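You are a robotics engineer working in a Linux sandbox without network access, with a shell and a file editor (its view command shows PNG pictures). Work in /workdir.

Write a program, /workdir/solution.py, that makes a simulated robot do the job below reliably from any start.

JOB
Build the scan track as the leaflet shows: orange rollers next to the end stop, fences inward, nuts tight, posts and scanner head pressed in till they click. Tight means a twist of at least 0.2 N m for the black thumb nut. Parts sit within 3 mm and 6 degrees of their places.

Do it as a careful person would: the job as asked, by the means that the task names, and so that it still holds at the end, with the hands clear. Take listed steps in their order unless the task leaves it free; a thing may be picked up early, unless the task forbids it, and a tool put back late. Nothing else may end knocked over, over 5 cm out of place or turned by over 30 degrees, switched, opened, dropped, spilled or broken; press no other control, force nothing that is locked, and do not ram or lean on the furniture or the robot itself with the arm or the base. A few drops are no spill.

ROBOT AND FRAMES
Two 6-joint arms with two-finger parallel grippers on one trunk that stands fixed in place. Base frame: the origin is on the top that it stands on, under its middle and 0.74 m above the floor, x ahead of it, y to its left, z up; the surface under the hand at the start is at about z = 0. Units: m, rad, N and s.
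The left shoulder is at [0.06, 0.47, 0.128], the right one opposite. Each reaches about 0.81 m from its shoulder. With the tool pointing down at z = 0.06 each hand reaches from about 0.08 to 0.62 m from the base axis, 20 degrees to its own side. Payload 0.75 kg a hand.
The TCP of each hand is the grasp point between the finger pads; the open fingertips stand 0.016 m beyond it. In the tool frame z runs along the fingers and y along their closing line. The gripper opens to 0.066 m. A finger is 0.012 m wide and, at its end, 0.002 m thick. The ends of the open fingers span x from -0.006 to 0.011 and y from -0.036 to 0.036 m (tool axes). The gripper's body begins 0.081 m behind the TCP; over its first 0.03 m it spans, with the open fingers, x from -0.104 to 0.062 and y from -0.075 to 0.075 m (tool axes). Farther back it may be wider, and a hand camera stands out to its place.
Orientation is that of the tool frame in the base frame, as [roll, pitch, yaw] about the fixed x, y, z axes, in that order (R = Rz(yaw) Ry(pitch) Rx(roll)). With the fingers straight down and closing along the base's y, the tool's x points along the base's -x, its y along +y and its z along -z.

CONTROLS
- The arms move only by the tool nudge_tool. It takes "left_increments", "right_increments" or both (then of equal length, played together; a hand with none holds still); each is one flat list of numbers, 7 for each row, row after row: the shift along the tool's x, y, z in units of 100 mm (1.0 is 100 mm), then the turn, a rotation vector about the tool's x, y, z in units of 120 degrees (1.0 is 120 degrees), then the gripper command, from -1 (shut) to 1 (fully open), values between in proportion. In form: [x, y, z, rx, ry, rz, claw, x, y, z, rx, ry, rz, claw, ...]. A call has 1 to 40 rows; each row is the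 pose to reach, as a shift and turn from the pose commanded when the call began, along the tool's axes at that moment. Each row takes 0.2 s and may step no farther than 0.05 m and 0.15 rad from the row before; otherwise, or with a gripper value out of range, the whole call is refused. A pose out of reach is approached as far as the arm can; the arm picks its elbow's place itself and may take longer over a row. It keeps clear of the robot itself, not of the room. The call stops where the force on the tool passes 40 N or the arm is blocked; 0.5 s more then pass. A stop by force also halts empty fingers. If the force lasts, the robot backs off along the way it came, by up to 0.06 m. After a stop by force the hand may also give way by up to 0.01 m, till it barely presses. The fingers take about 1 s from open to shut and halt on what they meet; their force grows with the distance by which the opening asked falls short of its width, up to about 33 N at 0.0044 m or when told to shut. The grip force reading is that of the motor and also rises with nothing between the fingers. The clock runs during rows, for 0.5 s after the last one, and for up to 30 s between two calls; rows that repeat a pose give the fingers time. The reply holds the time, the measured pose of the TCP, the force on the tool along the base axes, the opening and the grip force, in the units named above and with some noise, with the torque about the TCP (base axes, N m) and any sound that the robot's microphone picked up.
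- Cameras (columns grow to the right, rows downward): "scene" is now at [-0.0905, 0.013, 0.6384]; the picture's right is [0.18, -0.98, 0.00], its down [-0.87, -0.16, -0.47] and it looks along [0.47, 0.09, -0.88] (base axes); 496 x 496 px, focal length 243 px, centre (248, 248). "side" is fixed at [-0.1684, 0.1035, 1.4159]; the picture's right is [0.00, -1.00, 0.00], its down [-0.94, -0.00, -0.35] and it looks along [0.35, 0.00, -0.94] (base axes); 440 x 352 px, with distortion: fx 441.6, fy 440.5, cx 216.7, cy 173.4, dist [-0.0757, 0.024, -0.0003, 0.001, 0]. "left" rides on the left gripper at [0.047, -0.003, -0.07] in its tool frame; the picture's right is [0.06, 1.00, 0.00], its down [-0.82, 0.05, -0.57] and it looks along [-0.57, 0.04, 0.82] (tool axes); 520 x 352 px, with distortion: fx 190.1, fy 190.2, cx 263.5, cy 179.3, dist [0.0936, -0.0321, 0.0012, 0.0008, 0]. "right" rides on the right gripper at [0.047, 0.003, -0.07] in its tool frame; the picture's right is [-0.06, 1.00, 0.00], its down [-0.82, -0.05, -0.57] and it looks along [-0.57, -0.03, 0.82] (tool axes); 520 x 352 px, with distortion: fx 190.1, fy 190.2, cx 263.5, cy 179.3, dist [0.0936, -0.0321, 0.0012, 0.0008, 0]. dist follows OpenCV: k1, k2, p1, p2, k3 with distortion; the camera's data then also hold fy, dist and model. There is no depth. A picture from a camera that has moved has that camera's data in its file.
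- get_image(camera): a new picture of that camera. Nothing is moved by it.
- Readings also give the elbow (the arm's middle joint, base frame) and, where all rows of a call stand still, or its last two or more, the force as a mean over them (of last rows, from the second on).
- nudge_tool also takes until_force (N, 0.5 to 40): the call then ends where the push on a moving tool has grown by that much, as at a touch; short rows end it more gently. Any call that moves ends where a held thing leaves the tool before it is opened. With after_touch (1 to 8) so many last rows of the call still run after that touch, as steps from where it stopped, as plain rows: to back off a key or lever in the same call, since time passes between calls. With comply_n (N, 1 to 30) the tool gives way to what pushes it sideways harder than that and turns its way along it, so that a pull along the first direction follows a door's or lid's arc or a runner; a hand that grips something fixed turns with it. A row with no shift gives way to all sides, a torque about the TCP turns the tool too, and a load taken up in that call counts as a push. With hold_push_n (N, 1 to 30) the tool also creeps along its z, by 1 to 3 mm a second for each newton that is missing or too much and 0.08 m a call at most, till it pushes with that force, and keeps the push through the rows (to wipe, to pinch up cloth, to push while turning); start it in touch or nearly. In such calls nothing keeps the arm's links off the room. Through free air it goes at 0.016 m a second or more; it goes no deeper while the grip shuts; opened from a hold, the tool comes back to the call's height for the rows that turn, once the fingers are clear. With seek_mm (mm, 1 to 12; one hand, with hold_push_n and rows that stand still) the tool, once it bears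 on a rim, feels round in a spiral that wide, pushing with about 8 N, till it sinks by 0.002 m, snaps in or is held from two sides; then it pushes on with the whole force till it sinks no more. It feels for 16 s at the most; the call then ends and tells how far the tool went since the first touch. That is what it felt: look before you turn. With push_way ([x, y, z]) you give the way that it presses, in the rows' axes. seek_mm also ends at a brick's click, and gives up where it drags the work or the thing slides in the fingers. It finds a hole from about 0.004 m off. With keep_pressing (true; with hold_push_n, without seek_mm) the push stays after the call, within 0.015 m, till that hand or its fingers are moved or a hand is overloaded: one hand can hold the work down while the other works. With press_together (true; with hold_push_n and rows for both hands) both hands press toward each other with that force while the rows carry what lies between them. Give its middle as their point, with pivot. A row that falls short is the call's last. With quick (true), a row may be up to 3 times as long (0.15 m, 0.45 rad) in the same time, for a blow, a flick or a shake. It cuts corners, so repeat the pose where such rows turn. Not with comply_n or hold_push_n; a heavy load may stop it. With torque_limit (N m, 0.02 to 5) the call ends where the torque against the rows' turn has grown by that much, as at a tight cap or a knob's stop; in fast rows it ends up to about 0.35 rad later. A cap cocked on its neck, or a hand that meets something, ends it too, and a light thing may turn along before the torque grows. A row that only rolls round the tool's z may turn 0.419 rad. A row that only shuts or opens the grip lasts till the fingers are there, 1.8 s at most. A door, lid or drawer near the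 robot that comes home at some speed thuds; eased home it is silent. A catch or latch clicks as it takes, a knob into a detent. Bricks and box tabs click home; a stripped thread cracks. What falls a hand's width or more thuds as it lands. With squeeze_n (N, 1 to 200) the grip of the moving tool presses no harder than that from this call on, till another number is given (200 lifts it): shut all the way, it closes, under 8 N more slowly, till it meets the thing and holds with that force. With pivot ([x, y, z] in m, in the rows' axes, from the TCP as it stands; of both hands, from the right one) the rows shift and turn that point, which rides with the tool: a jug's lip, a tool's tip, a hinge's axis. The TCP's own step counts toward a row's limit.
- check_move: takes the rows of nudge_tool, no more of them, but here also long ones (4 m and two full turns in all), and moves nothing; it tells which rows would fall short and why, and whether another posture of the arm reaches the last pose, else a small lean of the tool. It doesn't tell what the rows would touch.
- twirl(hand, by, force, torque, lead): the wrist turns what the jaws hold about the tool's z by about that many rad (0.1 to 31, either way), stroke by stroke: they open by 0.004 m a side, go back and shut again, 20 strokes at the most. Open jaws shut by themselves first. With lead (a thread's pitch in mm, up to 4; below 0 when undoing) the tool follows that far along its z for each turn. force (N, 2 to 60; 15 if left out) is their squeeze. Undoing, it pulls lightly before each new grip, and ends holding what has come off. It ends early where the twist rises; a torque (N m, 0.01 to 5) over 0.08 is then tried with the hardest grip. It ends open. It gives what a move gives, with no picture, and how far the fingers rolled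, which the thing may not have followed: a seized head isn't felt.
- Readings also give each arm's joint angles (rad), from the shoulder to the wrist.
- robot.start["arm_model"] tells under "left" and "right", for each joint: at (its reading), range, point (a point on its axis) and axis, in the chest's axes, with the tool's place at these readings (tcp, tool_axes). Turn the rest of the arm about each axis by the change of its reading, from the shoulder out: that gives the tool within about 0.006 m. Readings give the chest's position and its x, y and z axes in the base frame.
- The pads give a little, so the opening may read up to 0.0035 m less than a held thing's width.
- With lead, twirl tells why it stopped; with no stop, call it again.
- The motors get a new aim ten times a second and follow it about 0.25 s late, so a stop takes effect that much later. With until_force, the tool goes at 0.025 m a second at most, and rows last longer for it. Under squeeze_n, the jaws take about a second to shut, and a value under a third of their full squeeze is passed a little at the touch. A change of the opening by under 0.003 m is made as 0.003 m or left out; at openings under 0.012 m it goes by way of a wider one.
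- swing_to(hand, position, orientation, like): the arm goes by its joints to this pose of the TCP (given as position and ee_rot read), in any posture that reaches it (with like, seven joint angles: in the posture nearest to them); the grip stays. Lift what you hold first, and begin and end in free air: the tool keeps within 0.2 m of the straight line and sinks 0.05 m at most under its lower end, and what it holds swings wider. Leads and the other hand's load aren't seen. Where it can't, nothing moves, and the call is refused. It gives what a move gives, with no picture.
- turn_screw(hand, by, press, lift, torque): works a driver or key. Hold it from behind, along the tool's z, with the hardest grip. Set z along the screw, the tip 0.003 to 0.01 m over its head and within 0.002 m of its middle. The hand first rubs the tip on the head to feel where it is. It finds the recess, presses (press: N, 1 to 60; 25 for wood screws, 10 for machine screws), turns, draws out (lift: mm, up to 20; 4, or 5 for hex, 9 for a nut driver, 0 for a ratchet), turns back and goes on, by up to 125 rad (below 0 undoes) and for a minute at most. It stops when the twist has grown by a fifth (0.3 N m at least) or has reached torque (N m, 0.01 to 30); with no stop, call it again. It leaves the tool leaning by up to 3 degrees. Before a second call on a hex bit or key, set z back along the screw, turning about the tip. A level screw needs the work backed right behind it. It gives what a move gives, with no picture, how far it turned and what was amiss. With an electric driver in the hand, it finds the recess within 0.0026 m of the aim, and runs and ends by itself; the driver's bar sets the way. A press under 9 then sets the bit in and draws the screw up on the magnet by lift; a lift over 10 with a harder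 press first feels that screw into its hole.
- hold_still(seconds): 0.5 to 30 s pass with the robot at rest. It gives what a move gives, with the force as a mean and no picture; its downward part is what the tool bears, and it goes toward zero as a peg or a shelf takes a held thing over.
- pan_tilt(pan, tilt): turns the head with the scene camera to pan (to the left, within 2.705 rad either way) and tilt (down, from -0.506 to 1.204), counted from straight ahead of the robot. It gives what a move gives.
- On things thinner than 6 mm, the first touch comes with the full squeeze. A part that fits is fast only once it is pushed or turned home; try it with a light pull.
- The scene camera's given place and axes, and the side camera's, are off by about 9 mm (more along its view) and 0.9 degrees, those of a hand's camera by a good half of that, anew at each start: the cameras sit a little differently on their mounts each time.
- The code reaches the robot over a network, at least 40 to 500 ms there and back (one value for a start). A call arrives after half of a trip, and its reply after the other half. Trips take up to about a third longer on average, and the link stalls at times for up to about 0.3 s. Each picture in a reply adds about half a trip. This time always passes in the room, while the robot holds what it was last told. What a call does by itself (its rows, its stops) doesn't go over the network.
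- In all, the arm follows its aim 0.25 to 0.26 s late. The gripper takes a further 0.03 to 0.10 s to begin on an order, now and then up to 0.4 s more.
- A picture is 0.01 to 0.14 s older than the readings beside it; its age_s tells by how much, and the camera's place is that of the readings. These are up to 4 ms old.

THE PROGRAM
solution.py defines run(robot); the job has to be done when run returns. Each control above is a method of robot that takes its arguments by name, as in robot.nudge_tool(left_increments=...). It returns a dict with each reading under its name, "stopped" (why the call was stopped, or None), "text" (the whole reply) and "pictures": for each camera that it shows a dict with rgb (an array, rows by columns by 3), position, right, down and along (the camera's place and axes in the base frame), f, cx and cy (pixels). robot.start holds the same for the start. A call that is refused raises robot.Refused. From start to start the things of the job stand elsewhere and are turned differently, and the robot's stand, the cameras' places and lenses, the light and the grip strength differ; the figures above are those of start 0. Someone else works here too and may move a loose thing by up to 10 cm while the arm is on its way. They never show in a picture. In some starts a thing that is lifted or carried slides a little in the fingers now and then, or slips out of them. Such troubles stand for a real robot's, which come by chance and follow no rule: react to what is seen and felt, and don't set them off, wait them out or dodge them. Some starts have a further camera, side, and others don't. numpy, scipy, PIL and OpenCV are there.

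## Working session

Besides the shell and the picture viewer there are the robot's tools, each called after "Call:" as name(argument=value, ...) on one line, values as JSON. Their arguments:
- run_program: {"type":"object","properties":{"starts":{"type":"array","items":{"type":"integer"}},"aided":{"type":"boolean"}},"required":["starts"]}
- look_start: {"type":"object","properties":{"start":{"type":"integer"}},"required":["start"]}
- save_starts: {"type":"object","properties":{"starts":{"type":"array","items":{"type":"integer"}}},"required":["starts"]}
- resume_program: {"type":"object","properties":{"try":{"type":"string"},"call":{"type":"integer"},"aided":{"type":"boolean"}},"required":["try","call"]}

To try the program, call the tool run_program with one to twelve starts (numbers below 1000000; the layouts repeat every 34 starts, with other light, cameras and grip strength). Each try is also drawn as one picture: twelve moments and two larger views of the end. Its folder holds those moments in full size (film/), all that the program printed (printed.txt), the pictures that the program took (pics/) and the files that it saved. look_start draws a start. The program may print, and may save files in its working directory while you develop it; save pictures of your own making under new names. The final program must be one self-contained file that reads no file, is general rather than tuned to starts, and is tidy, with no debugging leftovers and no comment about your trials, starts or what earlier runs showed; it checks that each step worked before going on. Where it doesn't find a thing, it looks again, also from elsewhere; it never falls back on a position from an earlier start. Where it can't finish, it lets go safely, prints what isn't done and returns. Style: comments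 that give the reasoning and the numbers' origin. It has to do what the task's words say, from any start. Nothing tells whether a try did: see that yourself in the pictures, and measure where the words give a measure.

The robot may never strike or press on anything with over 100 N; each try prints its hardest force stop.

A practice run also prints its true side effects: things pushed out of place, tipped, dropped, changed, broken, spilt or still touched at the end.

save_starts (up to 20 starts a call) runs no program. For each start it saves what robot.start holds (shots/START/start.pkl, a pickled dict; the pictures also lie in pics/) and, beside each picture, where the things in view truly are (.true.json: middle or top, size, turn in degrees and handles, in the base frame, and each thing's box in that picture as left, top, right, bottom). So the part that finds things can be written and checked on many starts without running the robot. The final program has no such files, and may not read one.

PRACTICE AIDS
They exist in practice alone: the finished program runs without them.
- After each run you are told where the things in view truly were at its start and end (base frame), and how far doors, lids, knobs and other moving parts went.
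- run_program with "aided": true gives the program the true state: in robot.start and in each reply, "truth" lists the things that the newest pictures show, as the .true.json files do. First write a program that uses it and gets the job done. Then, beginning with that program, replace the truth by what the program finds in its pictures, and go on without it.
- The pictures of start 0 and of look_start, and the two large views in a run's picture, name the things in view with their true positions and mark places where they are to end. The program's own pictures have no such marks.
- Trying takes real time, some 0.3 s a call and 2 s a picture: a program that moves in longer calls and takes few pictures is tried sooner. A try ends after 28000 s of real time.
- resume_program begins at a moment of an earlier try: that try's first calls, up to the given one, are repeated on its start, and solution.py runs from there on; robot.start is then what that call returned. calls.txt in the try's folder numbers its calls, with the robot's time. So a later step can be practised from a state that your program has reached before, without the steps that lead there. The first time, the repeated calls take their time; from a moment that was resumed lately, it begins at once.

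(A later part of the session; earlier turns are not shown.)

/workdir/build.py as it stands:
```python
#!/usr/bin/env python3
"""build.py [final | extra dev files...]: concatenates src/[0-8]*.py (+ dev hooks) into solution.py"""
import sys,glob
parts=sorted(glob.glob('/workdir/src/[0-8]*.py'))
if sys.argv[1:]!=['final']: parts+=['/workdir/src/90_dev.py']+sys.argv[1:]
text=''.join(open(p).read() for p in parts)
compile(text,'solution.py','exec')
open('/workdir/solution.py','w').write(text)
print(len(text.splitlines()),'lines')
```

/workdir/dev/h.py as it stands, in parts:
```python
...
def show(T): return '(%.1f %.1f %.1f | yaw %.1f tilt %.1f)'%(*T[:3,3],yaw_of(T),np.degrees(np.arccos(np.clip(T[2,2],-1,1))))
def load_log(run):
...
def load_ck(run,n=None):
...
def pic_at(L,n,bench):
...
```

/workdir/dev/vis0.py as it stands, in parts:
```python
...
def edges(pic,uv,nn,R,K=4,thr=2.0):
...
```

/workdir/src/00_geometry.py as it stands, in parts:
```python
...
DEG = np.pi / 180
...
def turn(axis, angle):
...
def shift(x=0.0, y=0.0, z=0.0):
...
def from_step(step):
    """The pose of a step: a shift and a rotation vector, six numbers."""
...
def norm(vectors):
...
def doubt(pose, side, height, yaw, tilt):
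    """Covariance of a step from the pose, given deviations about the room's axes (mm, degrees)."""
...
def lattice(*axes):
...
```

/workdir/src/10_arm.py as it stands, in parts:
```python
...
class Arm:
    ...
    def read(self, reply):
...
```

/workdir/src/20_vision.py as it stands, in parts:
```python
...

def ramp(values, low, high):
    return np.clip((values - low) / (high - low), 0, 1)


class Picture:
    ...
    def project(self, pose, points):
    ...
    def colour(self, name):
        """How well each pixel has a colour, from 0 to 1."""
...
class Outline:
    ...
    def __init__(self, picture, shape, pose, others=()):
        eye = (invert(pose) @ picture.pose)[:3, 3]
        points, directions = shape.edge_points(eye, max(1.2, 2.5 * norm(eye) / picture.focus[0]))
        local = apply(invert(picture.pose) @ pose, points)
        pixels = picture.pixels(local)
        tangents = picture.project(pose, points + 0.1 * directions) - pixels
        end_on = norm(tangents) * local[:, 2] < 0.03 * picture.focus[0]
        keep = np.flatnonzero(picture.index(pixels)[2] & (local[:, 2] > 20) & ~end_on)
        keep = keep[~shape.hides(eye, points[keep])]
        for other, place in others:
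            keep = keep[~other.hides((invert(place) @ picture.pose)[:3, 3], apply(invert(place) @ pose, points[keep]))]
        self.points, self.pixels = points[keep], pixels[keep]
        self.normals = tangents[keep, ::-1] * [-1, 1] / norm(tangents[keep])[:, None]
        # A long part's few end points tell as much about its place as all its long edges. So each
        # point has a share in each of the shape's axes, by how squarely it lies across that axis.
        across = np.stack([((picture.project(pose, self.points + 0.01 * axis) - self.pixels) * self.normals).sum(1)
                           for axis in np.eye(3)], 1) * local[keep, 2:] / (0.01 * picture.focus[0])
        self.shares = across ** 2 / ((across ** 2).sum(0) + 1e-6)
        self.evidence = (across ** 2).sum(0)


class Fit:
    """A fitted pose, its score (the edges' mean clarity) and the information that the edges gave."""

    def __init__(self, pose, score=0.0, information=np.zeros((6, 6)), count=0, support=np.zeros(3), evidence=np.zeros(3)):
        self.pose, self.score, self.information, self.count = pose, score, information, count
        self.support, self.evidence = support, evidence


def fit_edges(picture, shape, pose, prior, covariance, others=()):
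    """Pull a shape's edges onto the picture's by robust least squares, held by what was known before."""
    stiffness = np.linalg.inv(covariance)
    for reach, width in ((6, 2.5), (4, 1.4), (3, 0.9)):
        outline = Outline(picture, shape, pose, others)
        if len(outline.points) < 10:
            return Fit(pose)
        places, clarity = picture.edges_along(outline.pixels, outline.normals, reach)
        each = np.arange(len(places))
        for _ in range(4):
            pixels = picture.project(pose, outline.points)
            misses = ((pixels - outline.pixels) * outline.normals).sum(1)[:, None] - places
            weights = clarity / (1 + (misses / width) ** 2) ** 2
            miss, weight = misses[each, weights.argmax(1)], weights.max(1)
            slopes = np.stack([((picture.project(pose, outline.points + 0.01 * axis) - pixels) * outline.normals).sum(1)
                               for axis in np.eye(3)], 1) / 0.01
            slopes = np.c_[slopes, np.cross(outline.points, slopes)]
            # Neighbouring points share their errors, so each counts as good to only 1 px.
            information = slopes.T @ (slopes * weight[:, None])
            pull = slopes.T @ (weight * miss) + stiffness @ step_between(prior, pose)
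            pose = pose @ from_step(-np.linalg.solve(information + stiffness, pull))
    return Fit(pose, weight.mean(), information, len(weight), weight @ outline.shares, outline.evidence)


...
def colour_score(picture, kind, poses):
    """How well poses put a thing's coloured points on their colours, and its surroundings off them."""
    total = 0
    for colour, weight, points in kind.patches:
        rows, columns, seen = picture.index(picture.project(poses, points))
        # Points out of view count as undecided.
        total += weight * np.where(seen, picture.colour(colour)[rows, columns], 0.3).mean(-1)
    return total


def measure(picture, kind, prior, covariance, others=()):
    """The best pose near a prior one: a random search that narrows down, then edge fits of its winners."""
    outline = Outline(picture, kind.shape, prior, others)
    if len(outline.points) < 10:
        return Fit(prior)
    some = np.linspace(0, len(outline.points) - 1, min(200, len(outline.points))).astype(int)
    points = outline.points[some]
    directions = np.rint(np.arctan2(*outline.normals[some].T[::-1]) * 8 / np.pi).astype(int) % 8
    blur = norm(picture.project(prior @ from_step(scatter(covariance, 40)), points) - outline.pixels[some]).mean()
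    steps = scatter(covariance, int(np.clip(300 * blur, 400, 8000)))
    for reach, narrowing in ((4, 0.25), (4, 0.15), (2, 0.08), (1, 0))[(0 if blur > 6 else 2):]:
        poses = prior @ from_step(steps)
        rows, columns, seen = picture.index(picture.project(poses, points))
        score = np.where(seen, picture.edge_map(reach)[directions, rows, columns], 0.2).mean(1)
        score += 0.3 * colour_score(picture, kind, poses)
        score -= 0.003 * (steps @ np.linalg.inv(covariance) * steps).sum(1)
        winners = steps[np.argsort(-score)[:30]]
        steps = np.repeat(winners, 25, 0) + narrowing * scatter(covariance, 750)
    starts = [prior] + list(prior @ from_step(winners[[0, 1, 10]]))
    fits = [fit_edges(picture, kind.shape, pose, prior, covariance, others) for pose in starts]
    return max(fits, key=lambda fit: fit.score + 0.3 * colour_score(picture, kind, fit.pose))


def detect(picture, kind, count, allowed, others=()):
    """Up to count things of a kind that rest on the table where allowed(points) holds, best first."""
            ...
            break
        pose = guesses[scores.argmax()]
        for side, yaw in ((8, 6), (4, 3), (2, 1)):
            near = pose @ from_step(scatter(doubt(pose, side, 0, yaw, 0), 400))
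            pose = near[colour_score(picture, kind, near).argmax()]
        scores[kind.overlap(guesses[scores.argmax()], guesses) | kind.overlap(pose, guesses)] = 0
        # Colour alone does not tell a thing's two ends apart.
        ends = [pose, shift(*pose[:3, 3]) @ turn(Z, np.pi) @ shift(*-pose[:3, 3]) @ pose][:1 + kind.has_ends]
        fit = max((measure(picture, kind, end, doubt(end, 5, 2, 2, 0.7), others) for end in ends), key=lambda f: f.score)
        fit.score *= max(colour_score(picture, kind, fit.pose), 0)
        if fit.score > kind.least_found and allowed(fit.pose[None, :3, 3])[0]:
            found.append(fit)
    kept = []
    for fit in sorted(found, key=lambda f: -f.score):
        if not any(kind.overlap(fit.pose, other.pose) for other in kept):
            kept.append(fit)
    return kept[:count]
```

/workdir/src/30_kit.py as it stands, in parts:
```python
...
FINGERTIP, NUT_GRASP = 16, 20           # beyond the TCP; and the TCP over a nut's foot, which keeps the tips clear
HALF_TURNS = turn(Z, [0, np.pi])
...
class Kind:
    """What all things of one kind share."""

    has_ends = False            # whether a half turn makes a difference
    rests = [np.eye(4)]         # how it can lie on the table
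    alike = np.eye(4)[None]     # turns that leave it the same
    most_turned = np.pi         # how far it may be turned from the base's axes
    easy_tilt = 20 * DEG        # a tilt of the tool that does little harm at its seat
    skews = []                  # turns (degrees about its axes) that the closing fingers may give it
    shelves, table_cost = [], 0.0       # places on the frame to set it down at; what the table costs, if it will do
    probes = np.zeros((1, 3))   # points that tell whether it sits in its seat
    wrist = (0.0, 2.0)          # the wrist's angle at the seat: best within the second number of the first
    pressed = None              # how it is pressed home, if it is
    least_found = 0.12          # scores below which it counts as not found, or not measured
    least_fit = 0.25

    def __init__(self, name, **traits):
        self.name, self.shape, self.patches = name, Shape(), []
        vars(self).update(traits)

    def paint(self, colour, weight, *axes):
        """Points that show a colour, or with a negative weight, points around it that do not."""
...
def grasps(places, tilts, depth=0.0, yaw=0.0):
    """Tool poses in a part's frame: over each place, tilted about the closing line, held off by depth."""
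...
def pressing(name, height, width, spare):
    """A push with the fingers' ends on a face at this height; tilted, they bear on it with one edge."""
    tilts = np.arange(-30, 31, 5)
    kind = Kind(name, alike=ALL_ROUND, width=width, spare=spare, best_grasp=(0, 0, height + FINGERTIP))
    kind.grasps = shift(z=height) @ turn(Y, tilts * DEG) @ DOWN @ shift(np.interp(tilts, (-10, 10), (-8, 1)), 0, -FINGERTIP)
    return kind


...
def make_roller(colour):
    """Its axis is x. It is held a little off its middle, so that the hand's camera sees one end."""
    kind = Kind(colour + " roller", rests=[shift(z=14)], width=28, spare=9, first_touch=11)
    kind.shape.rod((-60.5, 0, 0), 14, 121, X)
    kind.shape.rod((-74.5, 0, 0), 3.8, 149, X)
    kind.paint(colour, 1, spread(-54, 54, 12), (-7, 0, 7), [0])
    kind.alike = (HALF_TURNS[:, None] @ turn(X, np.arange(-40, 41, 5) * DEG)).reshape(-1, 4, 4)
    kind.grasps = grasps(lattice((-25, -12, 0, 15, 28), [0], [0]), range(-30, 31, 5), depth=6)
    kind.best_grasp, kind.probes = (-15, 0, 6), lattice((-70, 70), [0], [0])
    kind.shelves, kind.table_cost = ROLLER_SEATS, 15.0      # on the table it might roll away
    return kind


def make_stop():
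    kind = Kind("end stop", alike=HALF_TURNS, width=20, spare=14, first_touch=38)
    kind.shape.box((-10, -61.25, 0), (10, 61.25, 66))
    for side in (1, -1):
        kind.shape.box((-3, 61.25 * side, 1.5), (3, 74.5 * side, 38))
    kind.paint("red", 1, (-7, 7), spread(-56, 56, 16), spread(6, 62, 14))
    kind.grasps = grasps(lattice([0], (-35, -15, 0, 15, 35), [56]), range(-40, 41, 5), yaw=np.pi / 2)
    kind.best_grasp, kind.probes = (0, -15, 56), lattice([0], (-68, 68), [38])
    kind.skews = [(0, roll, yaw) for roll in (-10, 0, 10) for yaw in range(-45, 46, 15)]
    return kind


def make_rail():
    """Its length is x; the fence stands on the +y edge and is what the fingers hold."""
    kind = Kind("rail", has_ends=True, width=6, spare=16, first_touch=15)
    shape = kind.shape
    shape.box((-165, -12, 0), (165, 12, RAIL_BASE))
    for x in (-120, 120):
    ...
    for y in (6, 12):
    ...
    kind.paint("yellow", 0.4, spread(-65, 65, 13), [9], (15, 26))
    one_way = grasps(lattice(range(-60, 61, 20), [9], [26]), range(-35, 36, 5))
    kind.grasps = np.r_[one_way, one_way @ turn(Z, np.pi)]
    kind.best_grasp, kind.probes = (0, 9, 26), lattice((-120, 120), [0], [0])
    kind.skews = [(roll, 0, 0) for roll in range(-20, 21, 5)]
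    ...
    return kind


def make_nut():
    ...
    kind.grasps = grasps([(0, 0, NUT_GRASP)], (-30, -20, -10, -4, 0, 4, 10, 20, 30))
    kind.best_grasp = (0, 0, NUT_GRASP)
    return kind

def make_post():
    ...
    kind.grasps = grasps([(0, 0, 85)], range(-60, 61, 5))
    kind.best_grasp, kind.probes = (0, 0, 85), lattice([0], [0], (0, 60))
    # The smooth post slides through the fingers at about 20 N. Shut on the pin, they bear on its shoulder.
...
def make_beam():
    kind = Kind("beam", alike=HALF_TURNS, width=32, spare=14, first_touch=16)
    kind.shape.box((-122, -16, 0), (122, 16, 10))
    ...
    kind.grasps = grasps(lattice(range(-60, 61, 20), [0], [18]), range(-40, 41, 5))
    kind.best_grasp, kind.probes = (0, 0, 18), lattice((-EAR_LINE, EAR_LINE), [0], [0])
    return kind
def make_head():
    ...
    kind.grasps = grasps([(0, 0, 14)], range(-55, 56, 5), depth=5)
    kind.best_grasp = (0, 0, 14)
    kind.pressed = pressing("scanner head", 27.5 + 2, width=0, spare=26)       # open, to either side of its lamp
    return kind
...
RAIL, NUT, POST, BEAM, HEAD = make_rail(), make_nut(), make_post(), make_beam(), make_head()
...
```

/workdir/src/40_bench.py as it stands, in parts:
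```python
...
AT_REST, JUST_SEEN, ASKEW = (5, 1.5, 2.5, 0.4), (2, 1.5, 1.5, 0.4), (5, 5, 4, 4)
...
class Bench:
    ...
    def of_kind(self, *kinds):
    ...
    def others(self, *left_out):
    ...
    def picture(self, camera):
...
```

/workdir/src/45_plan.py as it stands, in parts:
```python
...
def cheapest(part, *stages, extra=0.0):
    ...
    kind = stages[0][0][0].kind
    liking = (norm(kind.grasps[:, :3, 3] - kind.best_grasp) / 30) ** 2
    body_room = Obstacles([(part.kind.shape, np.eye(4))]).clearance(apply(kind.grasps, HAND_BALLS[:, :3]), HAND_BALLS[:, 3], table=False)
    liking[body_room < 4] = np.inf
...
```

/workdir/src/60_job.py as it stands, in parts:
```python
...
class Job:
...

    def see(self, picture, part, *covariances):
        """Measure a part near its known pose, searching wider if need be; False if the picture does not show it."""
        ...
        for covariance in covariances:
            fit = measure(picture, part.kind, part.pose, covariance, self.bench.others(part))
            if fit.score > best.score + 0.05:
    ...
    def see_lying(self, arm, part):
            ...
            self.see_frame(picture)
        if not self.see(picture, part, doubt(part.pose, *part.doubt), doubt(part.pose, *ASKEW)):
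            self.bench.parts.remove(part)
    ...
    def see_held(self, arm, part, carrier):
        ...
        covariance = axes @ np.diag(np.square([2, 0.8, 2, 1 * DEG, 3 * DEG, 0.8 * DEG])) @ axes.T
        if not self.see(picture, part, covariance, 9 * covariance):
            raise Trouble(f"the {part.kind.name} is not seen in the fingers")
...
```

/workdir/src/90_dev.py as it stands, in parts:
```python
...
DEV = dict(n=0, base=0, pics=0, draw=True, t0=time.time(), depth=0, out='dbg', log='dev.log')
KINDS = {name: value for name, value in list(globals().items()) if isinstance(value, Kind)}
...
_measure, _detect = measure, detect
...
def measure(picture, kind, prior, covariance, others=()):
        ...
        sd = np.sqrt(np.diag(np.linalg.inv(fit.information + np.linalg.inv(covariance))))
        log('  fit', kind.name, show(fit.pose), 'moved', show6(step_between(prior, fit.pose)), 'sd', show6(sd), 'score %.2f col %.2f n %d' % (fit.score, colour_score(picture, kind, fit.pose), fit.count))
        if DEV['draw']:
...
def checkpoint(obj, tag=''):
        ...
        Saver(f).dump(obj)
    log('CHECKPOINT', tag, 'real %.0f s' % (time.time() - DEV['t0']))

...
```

```bash
cd /workdir && cat dev/t_det.py | head -40; python3 - <<'EOF'
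p='/workdir/src/20_vision.py'; s=open(p).read()
s=s.replace('''        # A long part's few end points tell as much about its place as all its long edges. So each
        # point has a share in each of the shape's axes, by how squarely it lies across that axis.
        across = np.stack([((picture.project(pose, self.points + 0.01 * axis) - self.pixels) * self.normals).sum(1)
                           for axis in np.eye(3)], 1) * local[keep, 2:] / (0.01 * picture.focus[0])
        self.shares = across ** 2 / ((across ** 2).sum(0) + 1e-6)
        self.evidence = (across ** 2).sum(0)
''','''        # A long part's few end points tell as much about its place as all its long edges do. So each
        # point has a share in each of the shape's axes, by how squarely it lies across that axis.
        across = (self.slopes(picture, pose) * local[keep, 2:] / picture.focus[0]) ** 2 + 2 / max(len(keep), 1)
        self.shares = across / across.sum(0)

    def slopes(self, picture, pose):
        """How far each point moves across its edge (px) for a millimetre along each of the shape's axes."""
        moved = picture.project(pose, self.points + 0.01 * np.eye(3)[:, None]) - picture.project(pose, self.points)
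        return (moved * self.normals).sum(2).T / 0.01
''')
s=s.replace('''    """A fitted pose, its score (the edges' mean clarity) and the information that the edges gave."""

    def __init__(self, pose, score=0.0, information=np.zeros((6, 6)), count=0, support=np.zeros(3), evidence=np.zeros(3)):
        self.pose, self.score, self.information, self.count = pose, score, information, count
        self.support, self.evidence = support, evidence
''','''    """A fitted pose, the information that the edges gave, and how clearly they bear out each of its axes."""

    def __init__(self, pose, support=np.zeros(3), information=np.zeros((6, 6))):
        self.pose, self.support, self.information = pose, support, information
        self.score = support.min()
''')
s=s.replace('''            slopes = np.stack([((picture.project(pose, outline.points + 0.01 * axis) - pixels) * outline.normals).sum(1)
                               for axis in np.eye(3)], 1) / 0.01
''','''            slopes = outline.slopes(picture, pose)
''')
s=s.replace("return Fit(pose, weight.mean(), information, len(weight), weight @ outline.shares, outline.evidence)","return Fit(pose, weight @ outline.shares, information)")
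s=s.replace('''def measure(picture, kind, prior, covariance, others=()):
    """The best pose near a prior one: a random search that narrows down, then edge fits of its winners."""''','''def measure(picture, kind, prior, covariance, others=(), slide=0):
    """The best pose near a prior one: a random search that narrows down, then edge fits of its winners.

    If its long edges fit but its ends do not, it is also tried up to slide mm along them.
    """''')
s=s.replace('''    some = np.linspace(0, len(outline.points) - 1, min(200, len(outline.points))).astype(int)
''','''    some = np.searchsorted(np.cumsum(outline.shares.mean(1)), np.arange(0.5, 200) / 200)
''')
s=s.replace('''    fits = [fit_edges(picture, kind.shape, pose, prior, covariance, others) for pose in starts]
    return max(fits, key=lambda fit: fit.score + 0.3 * colour_score(picture, kind, fit.pose))
''','''
    def merit(fit):
        return fit.support.mean() + 0.3 * colour_score(picture, kind, fit.pose)

    best = max((fit_edges(picture, kind.shape, pose, prior, covariance, others) for pose in starts), key=merit)
    if slide and best.support.max() > max(0.25, 1.4 * best.score):
        slid = best.pose @ from_step(np.outer(np.arange(-slide, slide + 1, 5), np.eye(6)[best.support[:Z].argmin()]))
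        other = max((fit_edges(picture, kind.shape, pose, pose, covariance, others) for pose in slid), key=merit)
        best = other if merit(other) > merit(best) + 0.08 else best
    return best
''')
s=s.replace("fit = max((measure(picture, kind, end, doubt(end, 5, 2, 2, 0.7), others) for end in ends), key=lambda f: f.score)\n        fit.score *= max(colour_score(picture, kind, fit.pose), 0)",
"fit = max((measure(picture, kind, end, doubt(end, 5, 2, 2, 0.7), others, kind.slide) for end in ends),\n                  key=lambda each: each.support.mean())\n        fit.score = fit.support.mean() * max(colour_score(picture, kind, fit.pose), 0)")
open(p,'w').write(s)

p='/workdir/src/30_kit.py'; s=open(p).read()
s=s.replace("""    least_found = 0.12 ""","""    slide = 0                   # how far along its length a guess by colour may be off
    least_found = 0.12 """)
s=s.replace('kind = Kind("rail", has_ends=True, width=6, spare=16, first_touch=15)','kind = Kind("rail", has_ends=True, width=6, spare=16, first_touch=15, slide=60)')
s=s.replace('kind = Kind("beam", alike=HALF_TURNS, width=32, spare=14, first_touch=16)','kind = Kind("beam", alike=HALF_TURNS, width=32, spare=14, first_touch=16, slide=40)')
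open(p,'w').write(s)

p='/workdir/src/90_dev.py'; s=open(p).read()
s=s.replace('''def measure(picture, kind, prior, covariance, others=()):
    fit = _measure(picture, kind, prior, covariance, others)
    if not DEV['depth']:
''','''def measure(picture, kind, prior, covariance, others=(), slide=0):
    fit = _measure(picture, kind, prior, covariance, others, slide)
    if not DEV['depth']:
        names = {id(k.shape): n for n, k in KINDS.items()}
        with open('cases.pkl', 'ab') as f:
            pickle.dump(dict(n=DEV['n'], kind=names[id(kind.shape)], camera=picture.pose, hidden=cv2.imencode('.png', picture.hidden.astype(np.uint8))[1], grey=picture.grey,
                             prior=prior, covariance=covariance, others=[(names[id(a)], b) for a, b in others], slide=slide, pose=fit.pose, support=fit.support, by=sys._getframe(2).f_code.co_name), f)
''')
s=s.replace("""'score %.2f col %.2f n %d' % (fit.score, colour_score(picture, kind, fit.pose), fit.count))""","""'score %.2f' % fit.score, fit.support, 'col %.2f' % colour_score(picture, kind, fit.pose))""")
open(p,'w').write(s)
EOF
```

```text
from h import *
def evalu(tag,b,pic,T,im=None):
    b.parts=[]
    for k,n in((FRAME,1),(LEAFLET,1),(TRAY,1),(STAND,1),(RAIL,2),(STOP,1),(BEAM,1),(NUT,4)): spot(b,pic,k,n)
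    F=b.of_kind(FRAME)[0]; out=[]
    ref=[t for t in T if 'frame' in t['name']][0]; C=shift(*(1000*np.array(ref['centre'][:2])))@turn(Z,ref['yaw']*DEG)@invert(F.pose)
    out.append('frame dyaw %.0f'%yaw_of(C))
    for k,name in((ORANGE,'brake'),(RAIL,'rail'),(STOP,'end stop'),(BEAM,'beam'),(NUT,'nut')):
        tr=[t for t in T if name in t['name']]; e=[]
        for t in tr:
            P=[C@p.pose for p in b.of_kind(k)]; 
            if not P: e.append('-'); continue
            q=min(P,key=lambda q:norm(q[:2,3]-1000*np.array(t['centre'][:2]))); d=norm(q[:2,3]-1000*np.array(t['centre'][:2]))
            e.append('%.0f'%d+('/%.0f'%((yaw_of(q)-t['yaw']+180)%360-180) if k is RAIL else ''))
        out.append(name+' '+','.join(e))
    for k in(STAND,LEAFLET): out.append(k.name+' '+' '.join('%.0f,%.0f,%.0f'%(*(C@p.pose)[:2,3],yaw_of(C@p.pose)) for p in b.of_kind(k)))
    print(tag,' | '.join(out),flush=True)
    if im is not None:
        for p in b.parts: draw(im,pic,p.kind,p.pose,3,r=1)
ims=[]
for a in sys.argv[1:]:
    if '_' in a:
        L=load_log(a); b=load_ck(a,60); n=next(k for k in range(50,70) if L[k][0]=='get_image'); pic=pic_at(L,n,b); s=int(a.split('start')[1])
    else:
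        s=int(a); st=shot(s); b=Bench(Fake(st)); b.robot=One(st); pic=b.picture('scene')
    im=canvas(pic,3); evalu(a,b,pic,things(s%34),im); ims.append(crop(im,3,60,60,420,280))
save(tile(ims[:4],1))
```

```bash
cd /workdir && cat > dev/t_rail.py <<'EOF'
from h import *
L=load_log('014_start0'); job=load_ck('014_start0',44); b=job.bench
def P(x,y,z,yaw): return shift(x,y,z)@turn(Z,yaw*DEG)
rails=b.of_kind(RAIL); r=min(rails,key=lambda p:p.pose[0,3]); others=b.others(r)
for n,pose in ((46,r.pose),(48,P(450.2,120.3,1.4,-86.5)),(51,P(450,120.3,1.4,-86.5)),(141,P(450.7,120.2,2,-87.2)),(319,P(450.5,124,1.4,-87.6))):
    pic=pic_at(L,n,b); t=time.time()
    f=measure(pic,RAIL,pose,doubt(pose,*AT_REST),others,100); print(n,show(f.pose),f.support,'%.1fs'%(time.time()-t))
    t=time.time(); print('    ',[(show(f.pose),f.support) for f in detect(pic,RAIL,2,lambda p:norm(p-pose[:3,3])<300,others)],'%.1fs'%(time.time()-t))
# in hand
for n,pose,dx in ((58,P(250,269.5,86,-179.8),-41),(64,P(251.6,272.5,74.6,-180),-41),(150,P(250.8,268.8,89,-179.9),-21),(330,P(246.3,270.2,84.4,-179.8),0)):
    pic=pic_at(L,n,b); pose=pose@shift(dx)
    f=measure(pic,RAIL,pose,doubt(pose,3,3,1,3),others,20); print(n,show(f.pose),f.support)
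EOF
python3 dev/t_rail.py; python3 dev/t_det.py 009_start0 009_start2 009_start19 009_start23 2>&1 | cut -c1-220
```

```text
46 (447.5 160.8 1.4 | yaw -86.5 tilt 0.3) [0.72 0.62 0.69] 1.8s
     [('(447.5 160.5 1.3 | yaw -86.5 tilt 0.3)', array([0.73, 0.62, 0.69])), ('(527.0 112.3 -0.1 | yaw -88.5 tilt 0.6)', array([0.56, 0.59, 0.63]))] 4.0s
48 (447.7 161.7 2.9 | yaw -86.5 tilt 0.5) [0.69 0.71 0.67] 1.8s
     [('(447.7 161.5 2.7 | yaw -86.5 tilt 0.5)', array([0.7 , 0.7 , 0.68])), ('(527.5 136.1 -2.0 | yaw -87.6 tilt 0.9)', array([0.65, 0.7 , 0.69]))] 4.4s
51 (447.4 160.7 1.6 | yaw -86.4 tilt 0.2) [0.67 0.67 0.65] 1.6s
     [('(447.4 159.9 0.9 | yaw -86.4 tilt 0.2)', array([0.71, 0.68, 0.69])), ('(527.4 112.5 -0.4 | yaw -88.7 tilt 0.7)', array([0.56, 0.66, 0.64]))] 5.6s
141 (449.4 140.0 1.6 | yaw -87.2 tilt 0.1) [0.58 0.69 0.6 ] 0.5s
     [('(449.6 141.6 2.9 | yaw -87.2 tilt 1.1)', array([0.69, 0.68, 0.68])), ('(527.0 106.6 -0.4 | yaw -88.4 tilt 0.2)', array([0.7 , 0.71, 0.71]))] 7.2s
319 (450.5 123.9 1.2 | yaw -87.6 tilt 0.1) [0.72 0.7  0.71] 0.5s
     [('(450.5 123.3 0.9 | yaw -87.6 tilt 0.2)', array([0.73, 0.7 , 0.72])), ('(527.0 112.4 -0.2 | yaw -88.5 tilt 0.8)', array([0.6 , 0.6 , 0.62]))] 7.8s
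58 (292.2 270.7 85.4 | yaw -179.7 tilt 1.1) [0.67 0.61 0.67]
64 (291.6 273.4 73.5 | yaw -179.8 tilt 2.7) [0.67 0.58 0.7 ]
150 (269.1 268.7 88.5 | yaw -179.8 tilt 0.6) [0.6  0.56 0.6 ]
330 (246.3 270.2 84.4 | yaw -179.8 tilt 1.2) [0.75 0.57 0.77]
Traceback (most recent call last):
  File "/workdir/dev/t_det.py", line 23, in <module>
    L=load_log(a); b=load_ck(a,60); n=next(k for k in range(50,70) if L[k][0]=='get_image'); pic=pic_at(L,n,b); s=int(a.split('start')[1])
                                                                                                 ~~~~~~^^^^^^^
  File "/workdir/dev/h.py", line 51, in pic_at
    for a in bench.arms: a.read(r)
                         ~~~~~~^^^
  File "/workdir/src/10_arm.py", line 74, in read
    self.clicks += len(re.findall("heard:.*(snap|click)", reply.get("text", "")))
    ^^^^^^^^^^^
AttributeError: 'Arm' object has no attribute 'clicks'. Did you mean: 'links'?
```

```bash
cd /workdir && python3 - <<'EOF'
p='/workdir/src/20_vision.py'; s=open(p).read()
s=s.replace('''        across = (self.slopes(picture, pose) * local[keep, 2:] / picture.focus[0]) ** 2 + 2 / max(len(keep), 1)
        self.shares = across / across.sum(0)
''','''        # Two points' worth is held back, for an axis that the picture shows nothing of.
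        across = (self.slopes(picture, pose) * local[keep, 2:] / picture.focus[0]) ** 2
        self.shares = across / (across.sum(0) + 2)
''')
s=s.replace("return Fit(pose, weight @ outline.shares, information)","return Fit(pose, UNDECIDED + (weight - UNDECIDED) @ outline.shares, information)")
s=s.replace("np.searchsorted(np.cumsum(outline.shares.mean(1)), np.arange(0.5, 200) / 200)","np.searchsorted(np.cumsum(outline.shares.sum(1)), outline.shares.sum() * np.arange(0.5, 200) / 200)")
s=s.replace('''

def ramp(values''','''UNDECIDED = 0.3         # the score of what a picture does not show; a clear edge scores about 0.6, none 0.1


def ramp(values''')
s=s.replace('''        # Points out of view count as undecided.
        total += weight * np.where(seen, picture.colour(colour)[rows, columns], 0.3).mean(-1)''','''        total += weight * np.where(seen, picture.colour(colour)[rows, columns], UNDECIDED).mean(-1)''')
open(p,'w').write(s)

p='/workdir/src/30_kit.py'; s=open(p).read()
s=s.replace(", best_grasp=(0, 0, height + FINGERTIP))",")")
s=s.replace("kind.best_grasp, kind.probes = (-15, 0, 6), ","kind.off_middle, kind.probes = 15, ")
s=s.replace("kind.best_grasp, kind.probes = (0, -15, 56), ","kind.off_middle, kind.probes = 15, ")
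s=s.replace("kind.best_grasp, kind.probes = (0, 9, 26), ","kind.off_middle, kind.probes = 35, ")
s=s.replace("    kind.best_grasp = (0, 0, NUT_GRASP)\n","")
s=s.replace("kind.best_grasp, kind.probes = (0, 0, 85), ","kind.probes = ")
s=s.replace("kind.best_grasp, kind.probes = (0, 0, 18), ","kind.probes = ")
s=s.replace("    kind.best_grasp = (0, 0, 14)\n","")
s=s.replace("""    skews = [] ""","""    off_middle = 0.0            # how far toward the camera's side it is best held, so that one end shows
    skews = [] """)
s=s.replace('''"""Its axis is x. It is held a little off its middle, so that the hand's camera sees one end."""''','''"""Its axis is x."""''')
s=s.replace("lattice(range(-60, 61, 20), [9], [26])","lattice((-55, -35, -15, 15, 35, 55), [9], [26])")
open(p,'w').write(s)

p='/workdir/src/45_plan.py'; s=open(p).read()
s=s.replace("""    liking = (norm(kind.grasps[:, :3, 3] - kind.best_grasp) / 30) ** 2
""","""    camera_side = kind.grasps[:, :2, X] / norm(kind.grasps[:, :2, X])[:, None]
    liking = (((kind.grasps[:, :2, 3] * camera_side).sum(1) - kind.off_middle) / 30) ** 2
""")
open(p,'w').write(s)

p='/workdir/src/60_job.py'; s=open(p).read()
s=s.replace('''    def see(self, picture, part, *covariances):''','''    def see(self, picture, part, *covariances, slide=0):''')
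s=s.replace("fit = measure(picture, part.kind, part.pose, covariance, self.bench.others(part))","fit = measure(picture, part.kind, part.pose, covariance, self.bench.others(part), slide)")
s=s.replace("if not self.see(picture, part, doubt(part.pose, *part.doubt), doubt(part.pose, *ASKEW)):","if not self.see(picture, part, doubt(part.pose, *part.doubt), doubt(part.pose, *ASKEW), slide=2 * part.kind.slide):")
s=s.replace("if not self.see(picture, part, covariance, 9 * covariance):","if not self.see(picture, part, covariance, 9 * covariance, slide=part.kind.slide // 2):")
open(p,'w').write(s)
p='/workdir/dev/h.py'; s=open(p).read()
s=s.replace("    for a in bench.arms: a.read(r)","    for a in bench.arms: a.clicks=0; a.read(r)")
open(p,'w').write(s)
EOF
grep -n best_grasp src/*.py; python3 dev/t_rail.py; python3 dev/t_det.py 009_start0 009_start2 009_start19 009_start23 2>&1 | cut -c1-220
```

```text
46 (447.5 160.8 1.4 | yaw -86.5 tilt 0.3) [0.67 0.62 0.65] 1.8s
     [('(447.5 160.6 1.2 | yaw -86.5 tilt 0.3)', array([0.67, 0.62, 0.64])), ('(526.9 112.3 -0.1 | yaw -88.6 tilt 0.6)', array([0.52, 0.59, 0.62]))] 4.0s
48 (447.7 161.7 2.9 | yaw -86.5 tilt 0.5) [0.63 0.7  0.63] 1.8s
     [('(447.7 161.5 2.7 | yaw -86.5 tilt 0.5)', array([0.65, 0.7 , 0.64])), ('(527.2 112.4 -0.2 | yaw -88.6 tilt 0.7)', array([0.56, 0.64, 0.64]))] 5.7s
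51 (447.4 160.7 1.6 | yaw -86.4 tilt 0.2) [0.61 0.67 0.62] 1.6s
     [('(447.4 159.9 0.9 | yaw -86.4 tilt 0.2)', array([0.65, 0.67, 0.65])), ('(527.4 112.5 -0.4 | yaw -88.7 tilt 0.7)', array([0.53, 0.67, 0.64]))] 7.6s
141 (449.4 140.0 1.6 | yaw -87.2 tilt 0.1) [0.51 0.69 0.57] 0.5s
     [('(449.6 141.3 2.9 | yaw -87.2 tilt 1.0)', array([0.61, 0.68, 0.64])), ('(527.2 115.2 -1.1 | yaw -88.3 tilt 0.2)', array([0.64, 0.69, 0.69]))] 7.1s
319 (450.5 123.9 1.2 | yaw -87.6 tilt 0.1) [0.65 0.7  0.67] 0.5s
     [('(450.5 123.2 0.8 | yaw -87.6 tilt 0.2)', array([0.66, 0.7 , 0.68])), ('(527.0 112.4 -0.2 | yaw -88.5 tilt 0.6)', array([0.58, 0.6 , 0.61]))] 7.2s
58 (292.3 270.7 85.5 | yaw -179.7 tilt 1.1) [0.59 0.6  0.66]
64 (291.6 273.4 73.5 | yaw -179.8 tilt 2.7) [0.54 0.58 0.66]
150 (269.0 268.6 88.6 | yaw -179.8 tilt 0.6) [0.55 0.55 0.6 ]
330 (246.3 270.2 84.4 | yaw -179.8 tilt 1.2) [0.7  0.56 0.76]
009_start0 frame dyaw -0 | brake 2,2 | rail 4/-1,5/-1 | end stop 7 | beam 4 | nut 3,3,5,4 | stand 465,-178,179 | leaflet 589,123,-1
009_start2 frame dyaw 0 | brake 4,4 | rail 4/1,5/-0 | end stop 6 | beam 5 | nut 2,3,2,3 | stand 470,-377,-178 | leaflet 591,-69,1
009_start19 frame dyaw -1 | brake 3,3 | rail 4/-0,7/-0 | end stop 6 | beam 2 | nut 2,2,4,4 | stand 416,-130,-2 | leaflet 541,180,-1
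009_start23 frame dyaw 0 | brake 3,2 | rail 4/0,5/1 | end stop 7 | beam 1 | nut 4,2,3,1 | stand 468,-378,0 | leaflet 588,-67,-1
```

```bash
cd /workdir && python3 build.py
```

```text
1903 lines
```

Call:
run_program(starts=[8,5,0,2])

```text
start 8: the program ran to its end; ended at 1285 s after 763 calls; force stops 0; side effects: none; picture: runs/015_start8/film.png
truly, at the start (base frame, m): track frame middle [0.233, -0.047, 0.03], turned -94.0 degrees; steel roller middle [0.178, 0.24, 0.024], turned -180.0 degrees; steel roller middle [0.268, 0.24, 0.024], turned 0.0 degrees; steel roller middle [0.316, 0.24, 0.024], turned -180.0 degrees; steel roller middle [0.406, 0.24, 0.024], turned 0.0 degrees; steel roller middle [0.454, 0.24, 0.024], turned -180.0 degrees; brake roller middle [0.222, 0.24, 0.024], turned 0.0 degrees; brake roller middle [0.36, 0.24, 0.024], turned 0.0 degrees; end stop middle [0.498, -0.404, 0.033], turned 64.0 degrees; guide rail middle [0.406, -0.061, 0.015], turned -93.0 degrees; guide rail middle [0.462, -0.03, 0.015], turned -91.0 degrees; arch beam middle [0.343, -0.537, 0.008], turned -177.0 degrees; black thumb nut middle [0.024, -0.299, 0.007], turned 82.0 degrees; black thumb nut middle [0.135, -0.293, 0.007], turned -162.0 degrees; black thumb nut middle [0.213, -0.3, 0.007], turned -171.0 degrees; black thumb nut middle [0.305, -0.349, 0.007], turned 102.0 degrees
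truly, at the end (base frame, m): track frame middle [0.232, -0.047, 0.03], turned -94.0 degrees; steel roller middle [0.23, -0.08, 0.038], turned -94.0 degrees; steel roller middle [0.239, 0.064, 0.038], turned 86.0 degrees; steel roller middle [0.243, 0.112, 0.038], turned -94.0 degrees; steel roller middle [0.233, -0.032, 0.038], turned 86.0 degrees; steel roller middle [0.236, 0.016, 0.038], turned -94.0 degrees; brake roller middle [0.223, -0.176, 0.038], turned -94.0 degrees; brake roller middle [0.226, -0.128, 0.038], turned 86.0 degrees; end stop middle [0.221, -0.216, 0.04], turned 86.0 degrees; guide rail middle [0.158, -0.027, 0.06], turned -94.0 degrees; guide rail middle [0.31, -0.037, 0.06], turned 86.0 degrees; arch beam middle [0.343, -0.537, 0.008], turned -177.0 degrees; black thumb nut middle [0.149, -0.147, 0.058], turned -125.0 degrees; black thumb nut middle [0.166, 0.093, 0.058], turned -24.0 degrees; black thumb nut middle [0.317, 0.083, 0.058], turned -25.0 degrees; black thumb nut middle [0.301, -0.157, 0.058], turned 102.0 degrees
a end stop is not where it was; trying again
the right arm cannot reach on in a straight line; trying again
a post is not where it was; trying again
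the post is not seen in the fingers; trying again
a post is not where it was; trying again
a post is not where it was; trying again
a post is not where it was; trying again
a post is not where it was; trying again
 attempt
    return action(*arguments)
  File "solution.py", line 1746, in fill
    self.fit(part, seat)
    ~~~~~~~~^^^^^^^^^^^^
  File "solution.py", line 1670, in fit
    move = self.reach_for(part, lambda: plan(self.bench, part, seat))
  File "solution.py", line 1527, in reach_for
    self.see_lying(arm, part)
    ~~~~~~~~~~~~~~^^^^^^^^^^^
  File "solution.py", line 1503, in see_lying
    raise Trouble(f"a {part.kind.name} is not where it was")
<run_path>.Trouble: a post is not where it was

start 5: the program ran to its end; ended at 385 s after 236 calls; force stops 0; side effects: track stop is still touched; track stop does not stay where it was left; picture: runs/015_start5/film.png
truly, at the start (base frame, m): track frame middle [0.35, 0.04, 0.03], turned -90.0 degrees; steel roller middle [0.278, 0.34, 0.024], turned 180.0 degrees; steel roller middle [0.368, 0.34, 0.024], turned 0.0 degrees; steel roller middle [0.416, 0.34, 0.024], turned 180.0 degrees; steel roller middle [0.506, 0.34, 0.024], turned 0.0 degrees; steel roller middle [0.554, 0.34, 0.024], turned 180.0 degrees; brake roller middle [0.322, 0.34, 0.024], turned 0.0 degrees; brake roller middle [0.46, 0.34, 0.024], turned 0.0 degrees; end stop middle [0.599, -0.375, 0.033], turned 15.0 degrees; guide rail middle [0.148, 0.118, 0.015], turned -90.0 degrees; guide rail middle [0.555, 0.055, 0.015], turned -89.0 degrees; arch beam middle [0.408, -0.332, 0.008], turned -86.0 degrees; black thumb nut middle [0.13, -0.139, 0.007], turned -37.0 degrees; black thumb nut middle [0.187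, -0.291, 0.007], turned -126.0 degrees; black thumb nut middle [0.234, -0.213, 0.007], turned 111.0 degrees; black thumb nut middle [0.345, -0.185, 0.007], turned 26.0 degrees
truly, at the end (base frame, m): track frame middle [0.35, 0.04, 0.03], turned -90.0 degrees; steel roller middle [0.349, 0.008, 0.038], turned -90.0 degrees; steel roller middle [0.35, 0.199, 0.038], turned 90.0 degrees; steel roller middle [0.35, 0.151, 0.038], turned -90.0 degrees; steel roller middle [0.35, 0.055, 0.038], turned 90.0 degrees; steel roller middle [0.352, 0.103, 0.038], turned -90.0 degrees; brake roller middle [0.35, -0.042, 0.038], turned 90.0 degrees; brake roller middle [0.351, -0.089, 0.038], turned -90.0 degrees; end stop middle [0.602, -0.378, 0.064], turned -165.0 degrees; guide rail middle [0.148, 0.118, 0.015], turned -90.0 degrees; guide rail middle [0.555, 0.055, 0.015], turned -89.0 degrees; arch beam middle [0.408, -0.332, 0.008], turned -86.0 degrees; black thumb nut middle [0.13, -0.139, 0.007], turned -37.0 degrees; black thumb nut middle [0.187, -0.291, 0.007], turned -126.0 degrees; black thumb nut middle [0.234, -0.213, 0.007], turned 111.0 degrees; black thumb nut middle [0.345, -0.185, 0.007], turned 26.0 degrees
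the end stop is not seen in the fingers; trying again
t.local))
    ~~~~~~~~~~^^^^^^^^^^^^^^^^^^^^^^^^^^^^^^^^^^^^^^^^^^^^^^^^^^^^^^^^^^^^^^^
  File "solution.py", line 1665, in carry
    self.insert(part, arm, goal)
    ~~~~~~~~~~~^^^^^^^^^^^^^^^^^
  File "solution.py", line 1576, in insert
    self.see_held(arm, part, goal.carrier)
    ~~~~~~~~~~~~~^^^^^^^^^^^^^^^^^^^^^^^^^
  File "solution.py", line 1514, in see_held
    raise Trouble(f"the {part.kind.name} is not seen in the fingers")
<run_path>.Trouble: the end stop is not seen in the fingers

start 0: the program ran to its end; ended at 1416 s after 896 calls; force stops 0; side effects: track eye is still touched; picture: runs/015_start0/film.png
truly, at the start (base frame, m): track frame middle [0.235, 0.196, 0.03], turned -180.0 degrees; steel roller middle [0.278, 0.44, 0.024], turned 180.0 degrees; steel roller middle [0.368, 0.44, 0.024], turned 0.0 degrees; steel roller middle [0.416, 0.44, 0.024], turned 180.0 degrees; steel roller middle [0.506, 0.44, 0.024], turned 0.0 degrees; steel roller middle [0.554, 0.44, 0.024], turned 180.0 degrees; brake roller middle [0.322, 0.44, 0.024], turned 0.0 degrees; brake roller middle [0.46, 0.44, 0.024], turned 0.0 degrees; end stop middle [0.573, -0.184, 0.033], turned -1.0 degrees; guide rail middle [0.469, 0.107, 0.015], turned -86.0 degrees; guide rail middle [0.529, 0.113, 0.015], turned -88.0 degrees; arch beam middle [0.406, -0.198, 0.008], turned -84.0 degrees; black thumb nut middle [0.207, -0.054, 0.007], turned -62.0 degrees; black thumb nut middle [0.205, -0.135, 0.007], turned 141.0 degrees; black thumb nut middle [0.348, -0.028, 0.007], turned 139.0 degrees; black thumb nut middle [0.267, -0.176, 0.007], turned 81.0 degrees
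truly, at the end (base frame, m): track frame middle [0.235, 0.197, 0.03], turned -180.0 degrees; steel roller middle [0.202, 0.198, 0.038], turned -180.0 degrees; steel roller middle [0.345, 0.199, 0.038], turned 0.0 degrees; steel roller middle [0.394, 0.198, 0.038], turned -180.0 degrees; steel roller middle [0.249, 0.197, 0.038], turned 0.0 degrees; steel roller middle [0.298, 0.198, 0.038], turned -180.0 degrees; brake roller middle [0.154, 0.197, 0.038], turned 0.0 degrees; brake roller middle [0.105, 0.197, 0.038], turned 0.0 degrees; end stop middle [0.066, 0.198, 0.04], turned 0.0 degrees; guide rail middle [0.25, 0.274, 0.06], turned 180.0 degrees; guide rail middle [0.249, 0.121, 0.06], turned 0.0 degrees; arch beam middle [0.464, -0.18, 0.119], turned -166.0 degrees; black thumb nut middle [0.369, 0.274, 0.058], turned -169.0 degrees; black thumb nut middle [0.37, 0.122, 0.058], turned 175.0 degrees; black thumb nut middle [0.129, 0.273, 0.058], turned -82.0 degrees; black thumb nut middle [0.13, 0.121, 0.058], turned 116.0 degrees
the scanner head does not go into its seat; trying again
rt.kind, goal.carrier)))[0])
    ~~~~~~~~~~~~~~~~~^^^^^^^^^^^^^^^^^^^^^^^^^^^^^^^^^^^^^^^^^^^^^^^^^^^^^^^^^^^^^^^^^^^^^
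  File "solution.py", line 1123, in travel
    arm.sweep(self.route(arm, goal), 0.6 if self.held_by(arm) else 1.0)
    ~~~~~~~~~^^^^^^^^^^^^^^^^^^^^^^^^^^^^^^^^^^^^^^^^^^^^^^^^^^^^^^^^^^
  File "solution.py", line 281, in sweep
    raise Trouble(f"the {self.hand} arm was stopped on its way: {self.stopped}")
<run_path>.Trouble: the right arm was stopped on its way: out of reach

start 2: the program ran to its end; ended at 1244 s after 756 calls; force stops 1, the hardest at 40 N; side effects: none; picture: runs/015_start2/film.png
truly, at the start (base frame, m): track frame middle [0.331, -0.05, 0.03], turned -98.0 degrees; steel roller middle [0.278, 0.24, 0.024], turned 180.0 degrees; steel roller middle [0.368, 0.24, 0.024], turned 0.0 degrees; steel roller middle [0.416, 0.24, 0.024], turned 180.0 degrees; steel roller middle [0.506, 0.24, 0.024], turned 0.0 degrees; steel roller middle [0.554, 0.24, 0.024], turned 180.0 degrees; brake roller middle [0.322, 0.24, 0.024], turned 0.0 degrees; brake roller middle [0.46, 0.24, 0.024], turned 0.0 degrees; end stop middle [0.615, -0.461, 0.033], turned 4.0 degrees; guide rail middle [0.519, -0.088, 0.015], turned -91.0 degrees; guide rail middle [0.566, -0.045, 0.015], turned -90.0 degrees; arch beam middle [0.412, -0.557, 0.008], turned 173.0 degrees; black thumb nut middle [0.223, -0.307, 0.007], turned 161.0 degrees; black thumb nut middle [0.391, -0.367, 0.007], turned 98.0 degrees; black thumb nut middle [0.32, -0.311, 0.007], turned 73.0 degrees; black thumb nut middle [0.292, -0.388, 0.007], turned 78.0 degrees
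truly, at the end (base frame, m): track frame middle [0.33, -0.05, 0.03], turned -99.0 degrees; steel roller middle [0.325, -0.083, 0.038], turned -98.0 degrees; steel roller middle [0.34, 0.012, 0.038], turned 82.0 degrees; steel roller middle [0.332, -0.035, 0.038], turned -98.0 degrees; steel roller middle [0.354, 0.107, 0.038], turned 82.0 degrees; steel roller middle [0.345, 0.059, 0.038], turned 81.0 degrees; brake roller middle [0.309, -0.178, 0.038], turned -98.0 degrees; brake roller middle [0.318, -0.131, 0.038], turned 82.0 degrees; end stop middle [0.305, -0.218, 0.04], turned 81.0 degrees; guide rail middle [0.257, -0.024, 0.06], turned -98.0 degrees; guide rail middle [0.407, -0.047, 0.06], turned 81.0 degrees; arch beam middle [0.412, -0.557, 0.008], turned 173.0 degrees; black thumb nut middle [0.274, 0.094, 0.058], turned 152.0 degrees; black thumb nut middle [0.239, -0.143, 0.058], turned -77.0 degrees; black thumb nut middle [0.389, -0.165, 0.058], turned -79.0 degrees; black thumb nut middle [0.425, 0.072, 0.058], turned -125.0 degrees
the nut could not be lowered: stopped in row 2 (left hand): the force on the tool passed its limit at 40 N (the readings are from after the stop); the commanded pose is now the measured one; trying again
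a post is not where it was; trying again
no hand can reach the post as needed; trying again
no hand can reach the post as needed; trying again
no hand can reach the post as needed; trying again
no hand can reach the post as needed; trying again
no hand can reach the post as needed; trying again
no hand can reach the post as needed; trying again
solution.py", line 1738, in attempt
    raise last
  File "solution.py", line 1732, in attempt
    return action(*arguments)
  File "solution.py", line 1746, in fill
    self.fit(part, seat)
    ~~~~~~~~^^^^^^^^^^^^
  File "solution.py", line 1670, in fit
    move = self.reach_for(part, lambda: plan(self.bench, part, seat))
  File "solution.py", line 1521, in reach_for
    raise Trouble(f"no hand can reach the {part.kind.name} as needed")
<run_path>.Trouble: no hand can reach the post as needed
```

```bash
cd /workdir && grep -n "CHECKPOINT\|TROUBLE\|RESULT\|STOPPED\|TEXT" runs/015_start8/dev.log | cut -d: -f2- | cut -c1-150 | awk '{printf "%s ; ", $0} END {print ""}' | sed 's/CHECKPOINT/\nCK/g' | cut -c1-700
```

```text
#44 
CK steel roller real 127 s ; #70 RESULT steel roller [0.3 -0.6 -0.6|-0.0 0.1 0.0] ; #70 
CK steel roller real 173 s ; #95 RESULT steel roller [-0.0 -0.6 -0.7|0.0 0.0 -0.1] ; #95 
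CK steel roller real 212 s ; #119 RESULT steel roller [-0.7 0.7 -0.5|0.0 0.1 -0.1] ; #119 
CK steel roller real 254 s ; #142 RESULT steel roller [-0.1 0.3 -0.7|0.0 0.1 -0.2] ; #142 
CK steel roller real 296 s ; #167 RESULT steel roller [-0.1 -0.1 -0.7|0.0 0.0 -0.4] ; #167 
CK orange roller real 339 s ; #194 RESULT orange roller [-0.2 -0.4 0.7|0.0 0.3 -0.2] ; #194 
CK orange roller real 384 s ; #219 RESULT orange roller [-0.9 -0.6 1.1|0.0 0.5 -0.1] ; #219 
CK end stop real 426 s ; #222 TROUBLE a end stop is not where it was ; #259 RESULT end stop [0.4 0.4 -0.6|-0.0 -0.2 -0.1] ; #259 
CK rail real 496 s ; #285 RESULT rail [0.8 0.5 0.7|0.3 -0.0 0.0] ; #285 
CK rail real 544 s ; #311 RESULT rail [-1.2 0.4 3.2|0.2 0.1 0.2] ; #311 
CK nut real 601 s ; #395 STOPPED nudge_tool stopped in row 35 (left hand): the torque grew by the amount asked; the commanded pose is now the measured one ; #405 RESULT nut [0.0 -0.6 0.7|-0.0 0.0 0.0] ; #405 
CK nut real 861 s ; #488 STOPPED nudge_tool stopped in row 33 (left hand): the torque grew by the amount asked; the commanded pose is now the measured one ; #496 RESULT nut [-0.0 -0.4 -0.1|-0.0 -0.0 0.0] ; #496 
CK nut real 1117 s ; #519 TROUBLE the right arm cannot reach on in a straight line ; #586 STOPPED nudge_tool stopped in row 39 (right hand): the torque grew by the amount asked; the commanded pose is now the measured one ; #596 RESULT nut [-0.4 -1.0 0.5|0.0 -0.0 0.0] ; #596 
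CK nut real 1465 s ; #656 STOPPED nudge_tool stopped in row 35 (right hand): the torque grew by the amount asked; the commanded pose is now the measured one ; #670 RESULT nut [0.6 -0.1 -0.1|0.0 -0.0 0.0] ; #670 
CK post real 1730 s ; #675 TROUBLE a post is not where it was ; #695 TROUBLE the post is not seen in the fingers ; #735 TROUBLE a post is not where it was ; #743 TROUBLE a post is not where it was ; #751 TROUBLE a post is not where it was ; #759 TROUBLE a post is not where it was ; 
```

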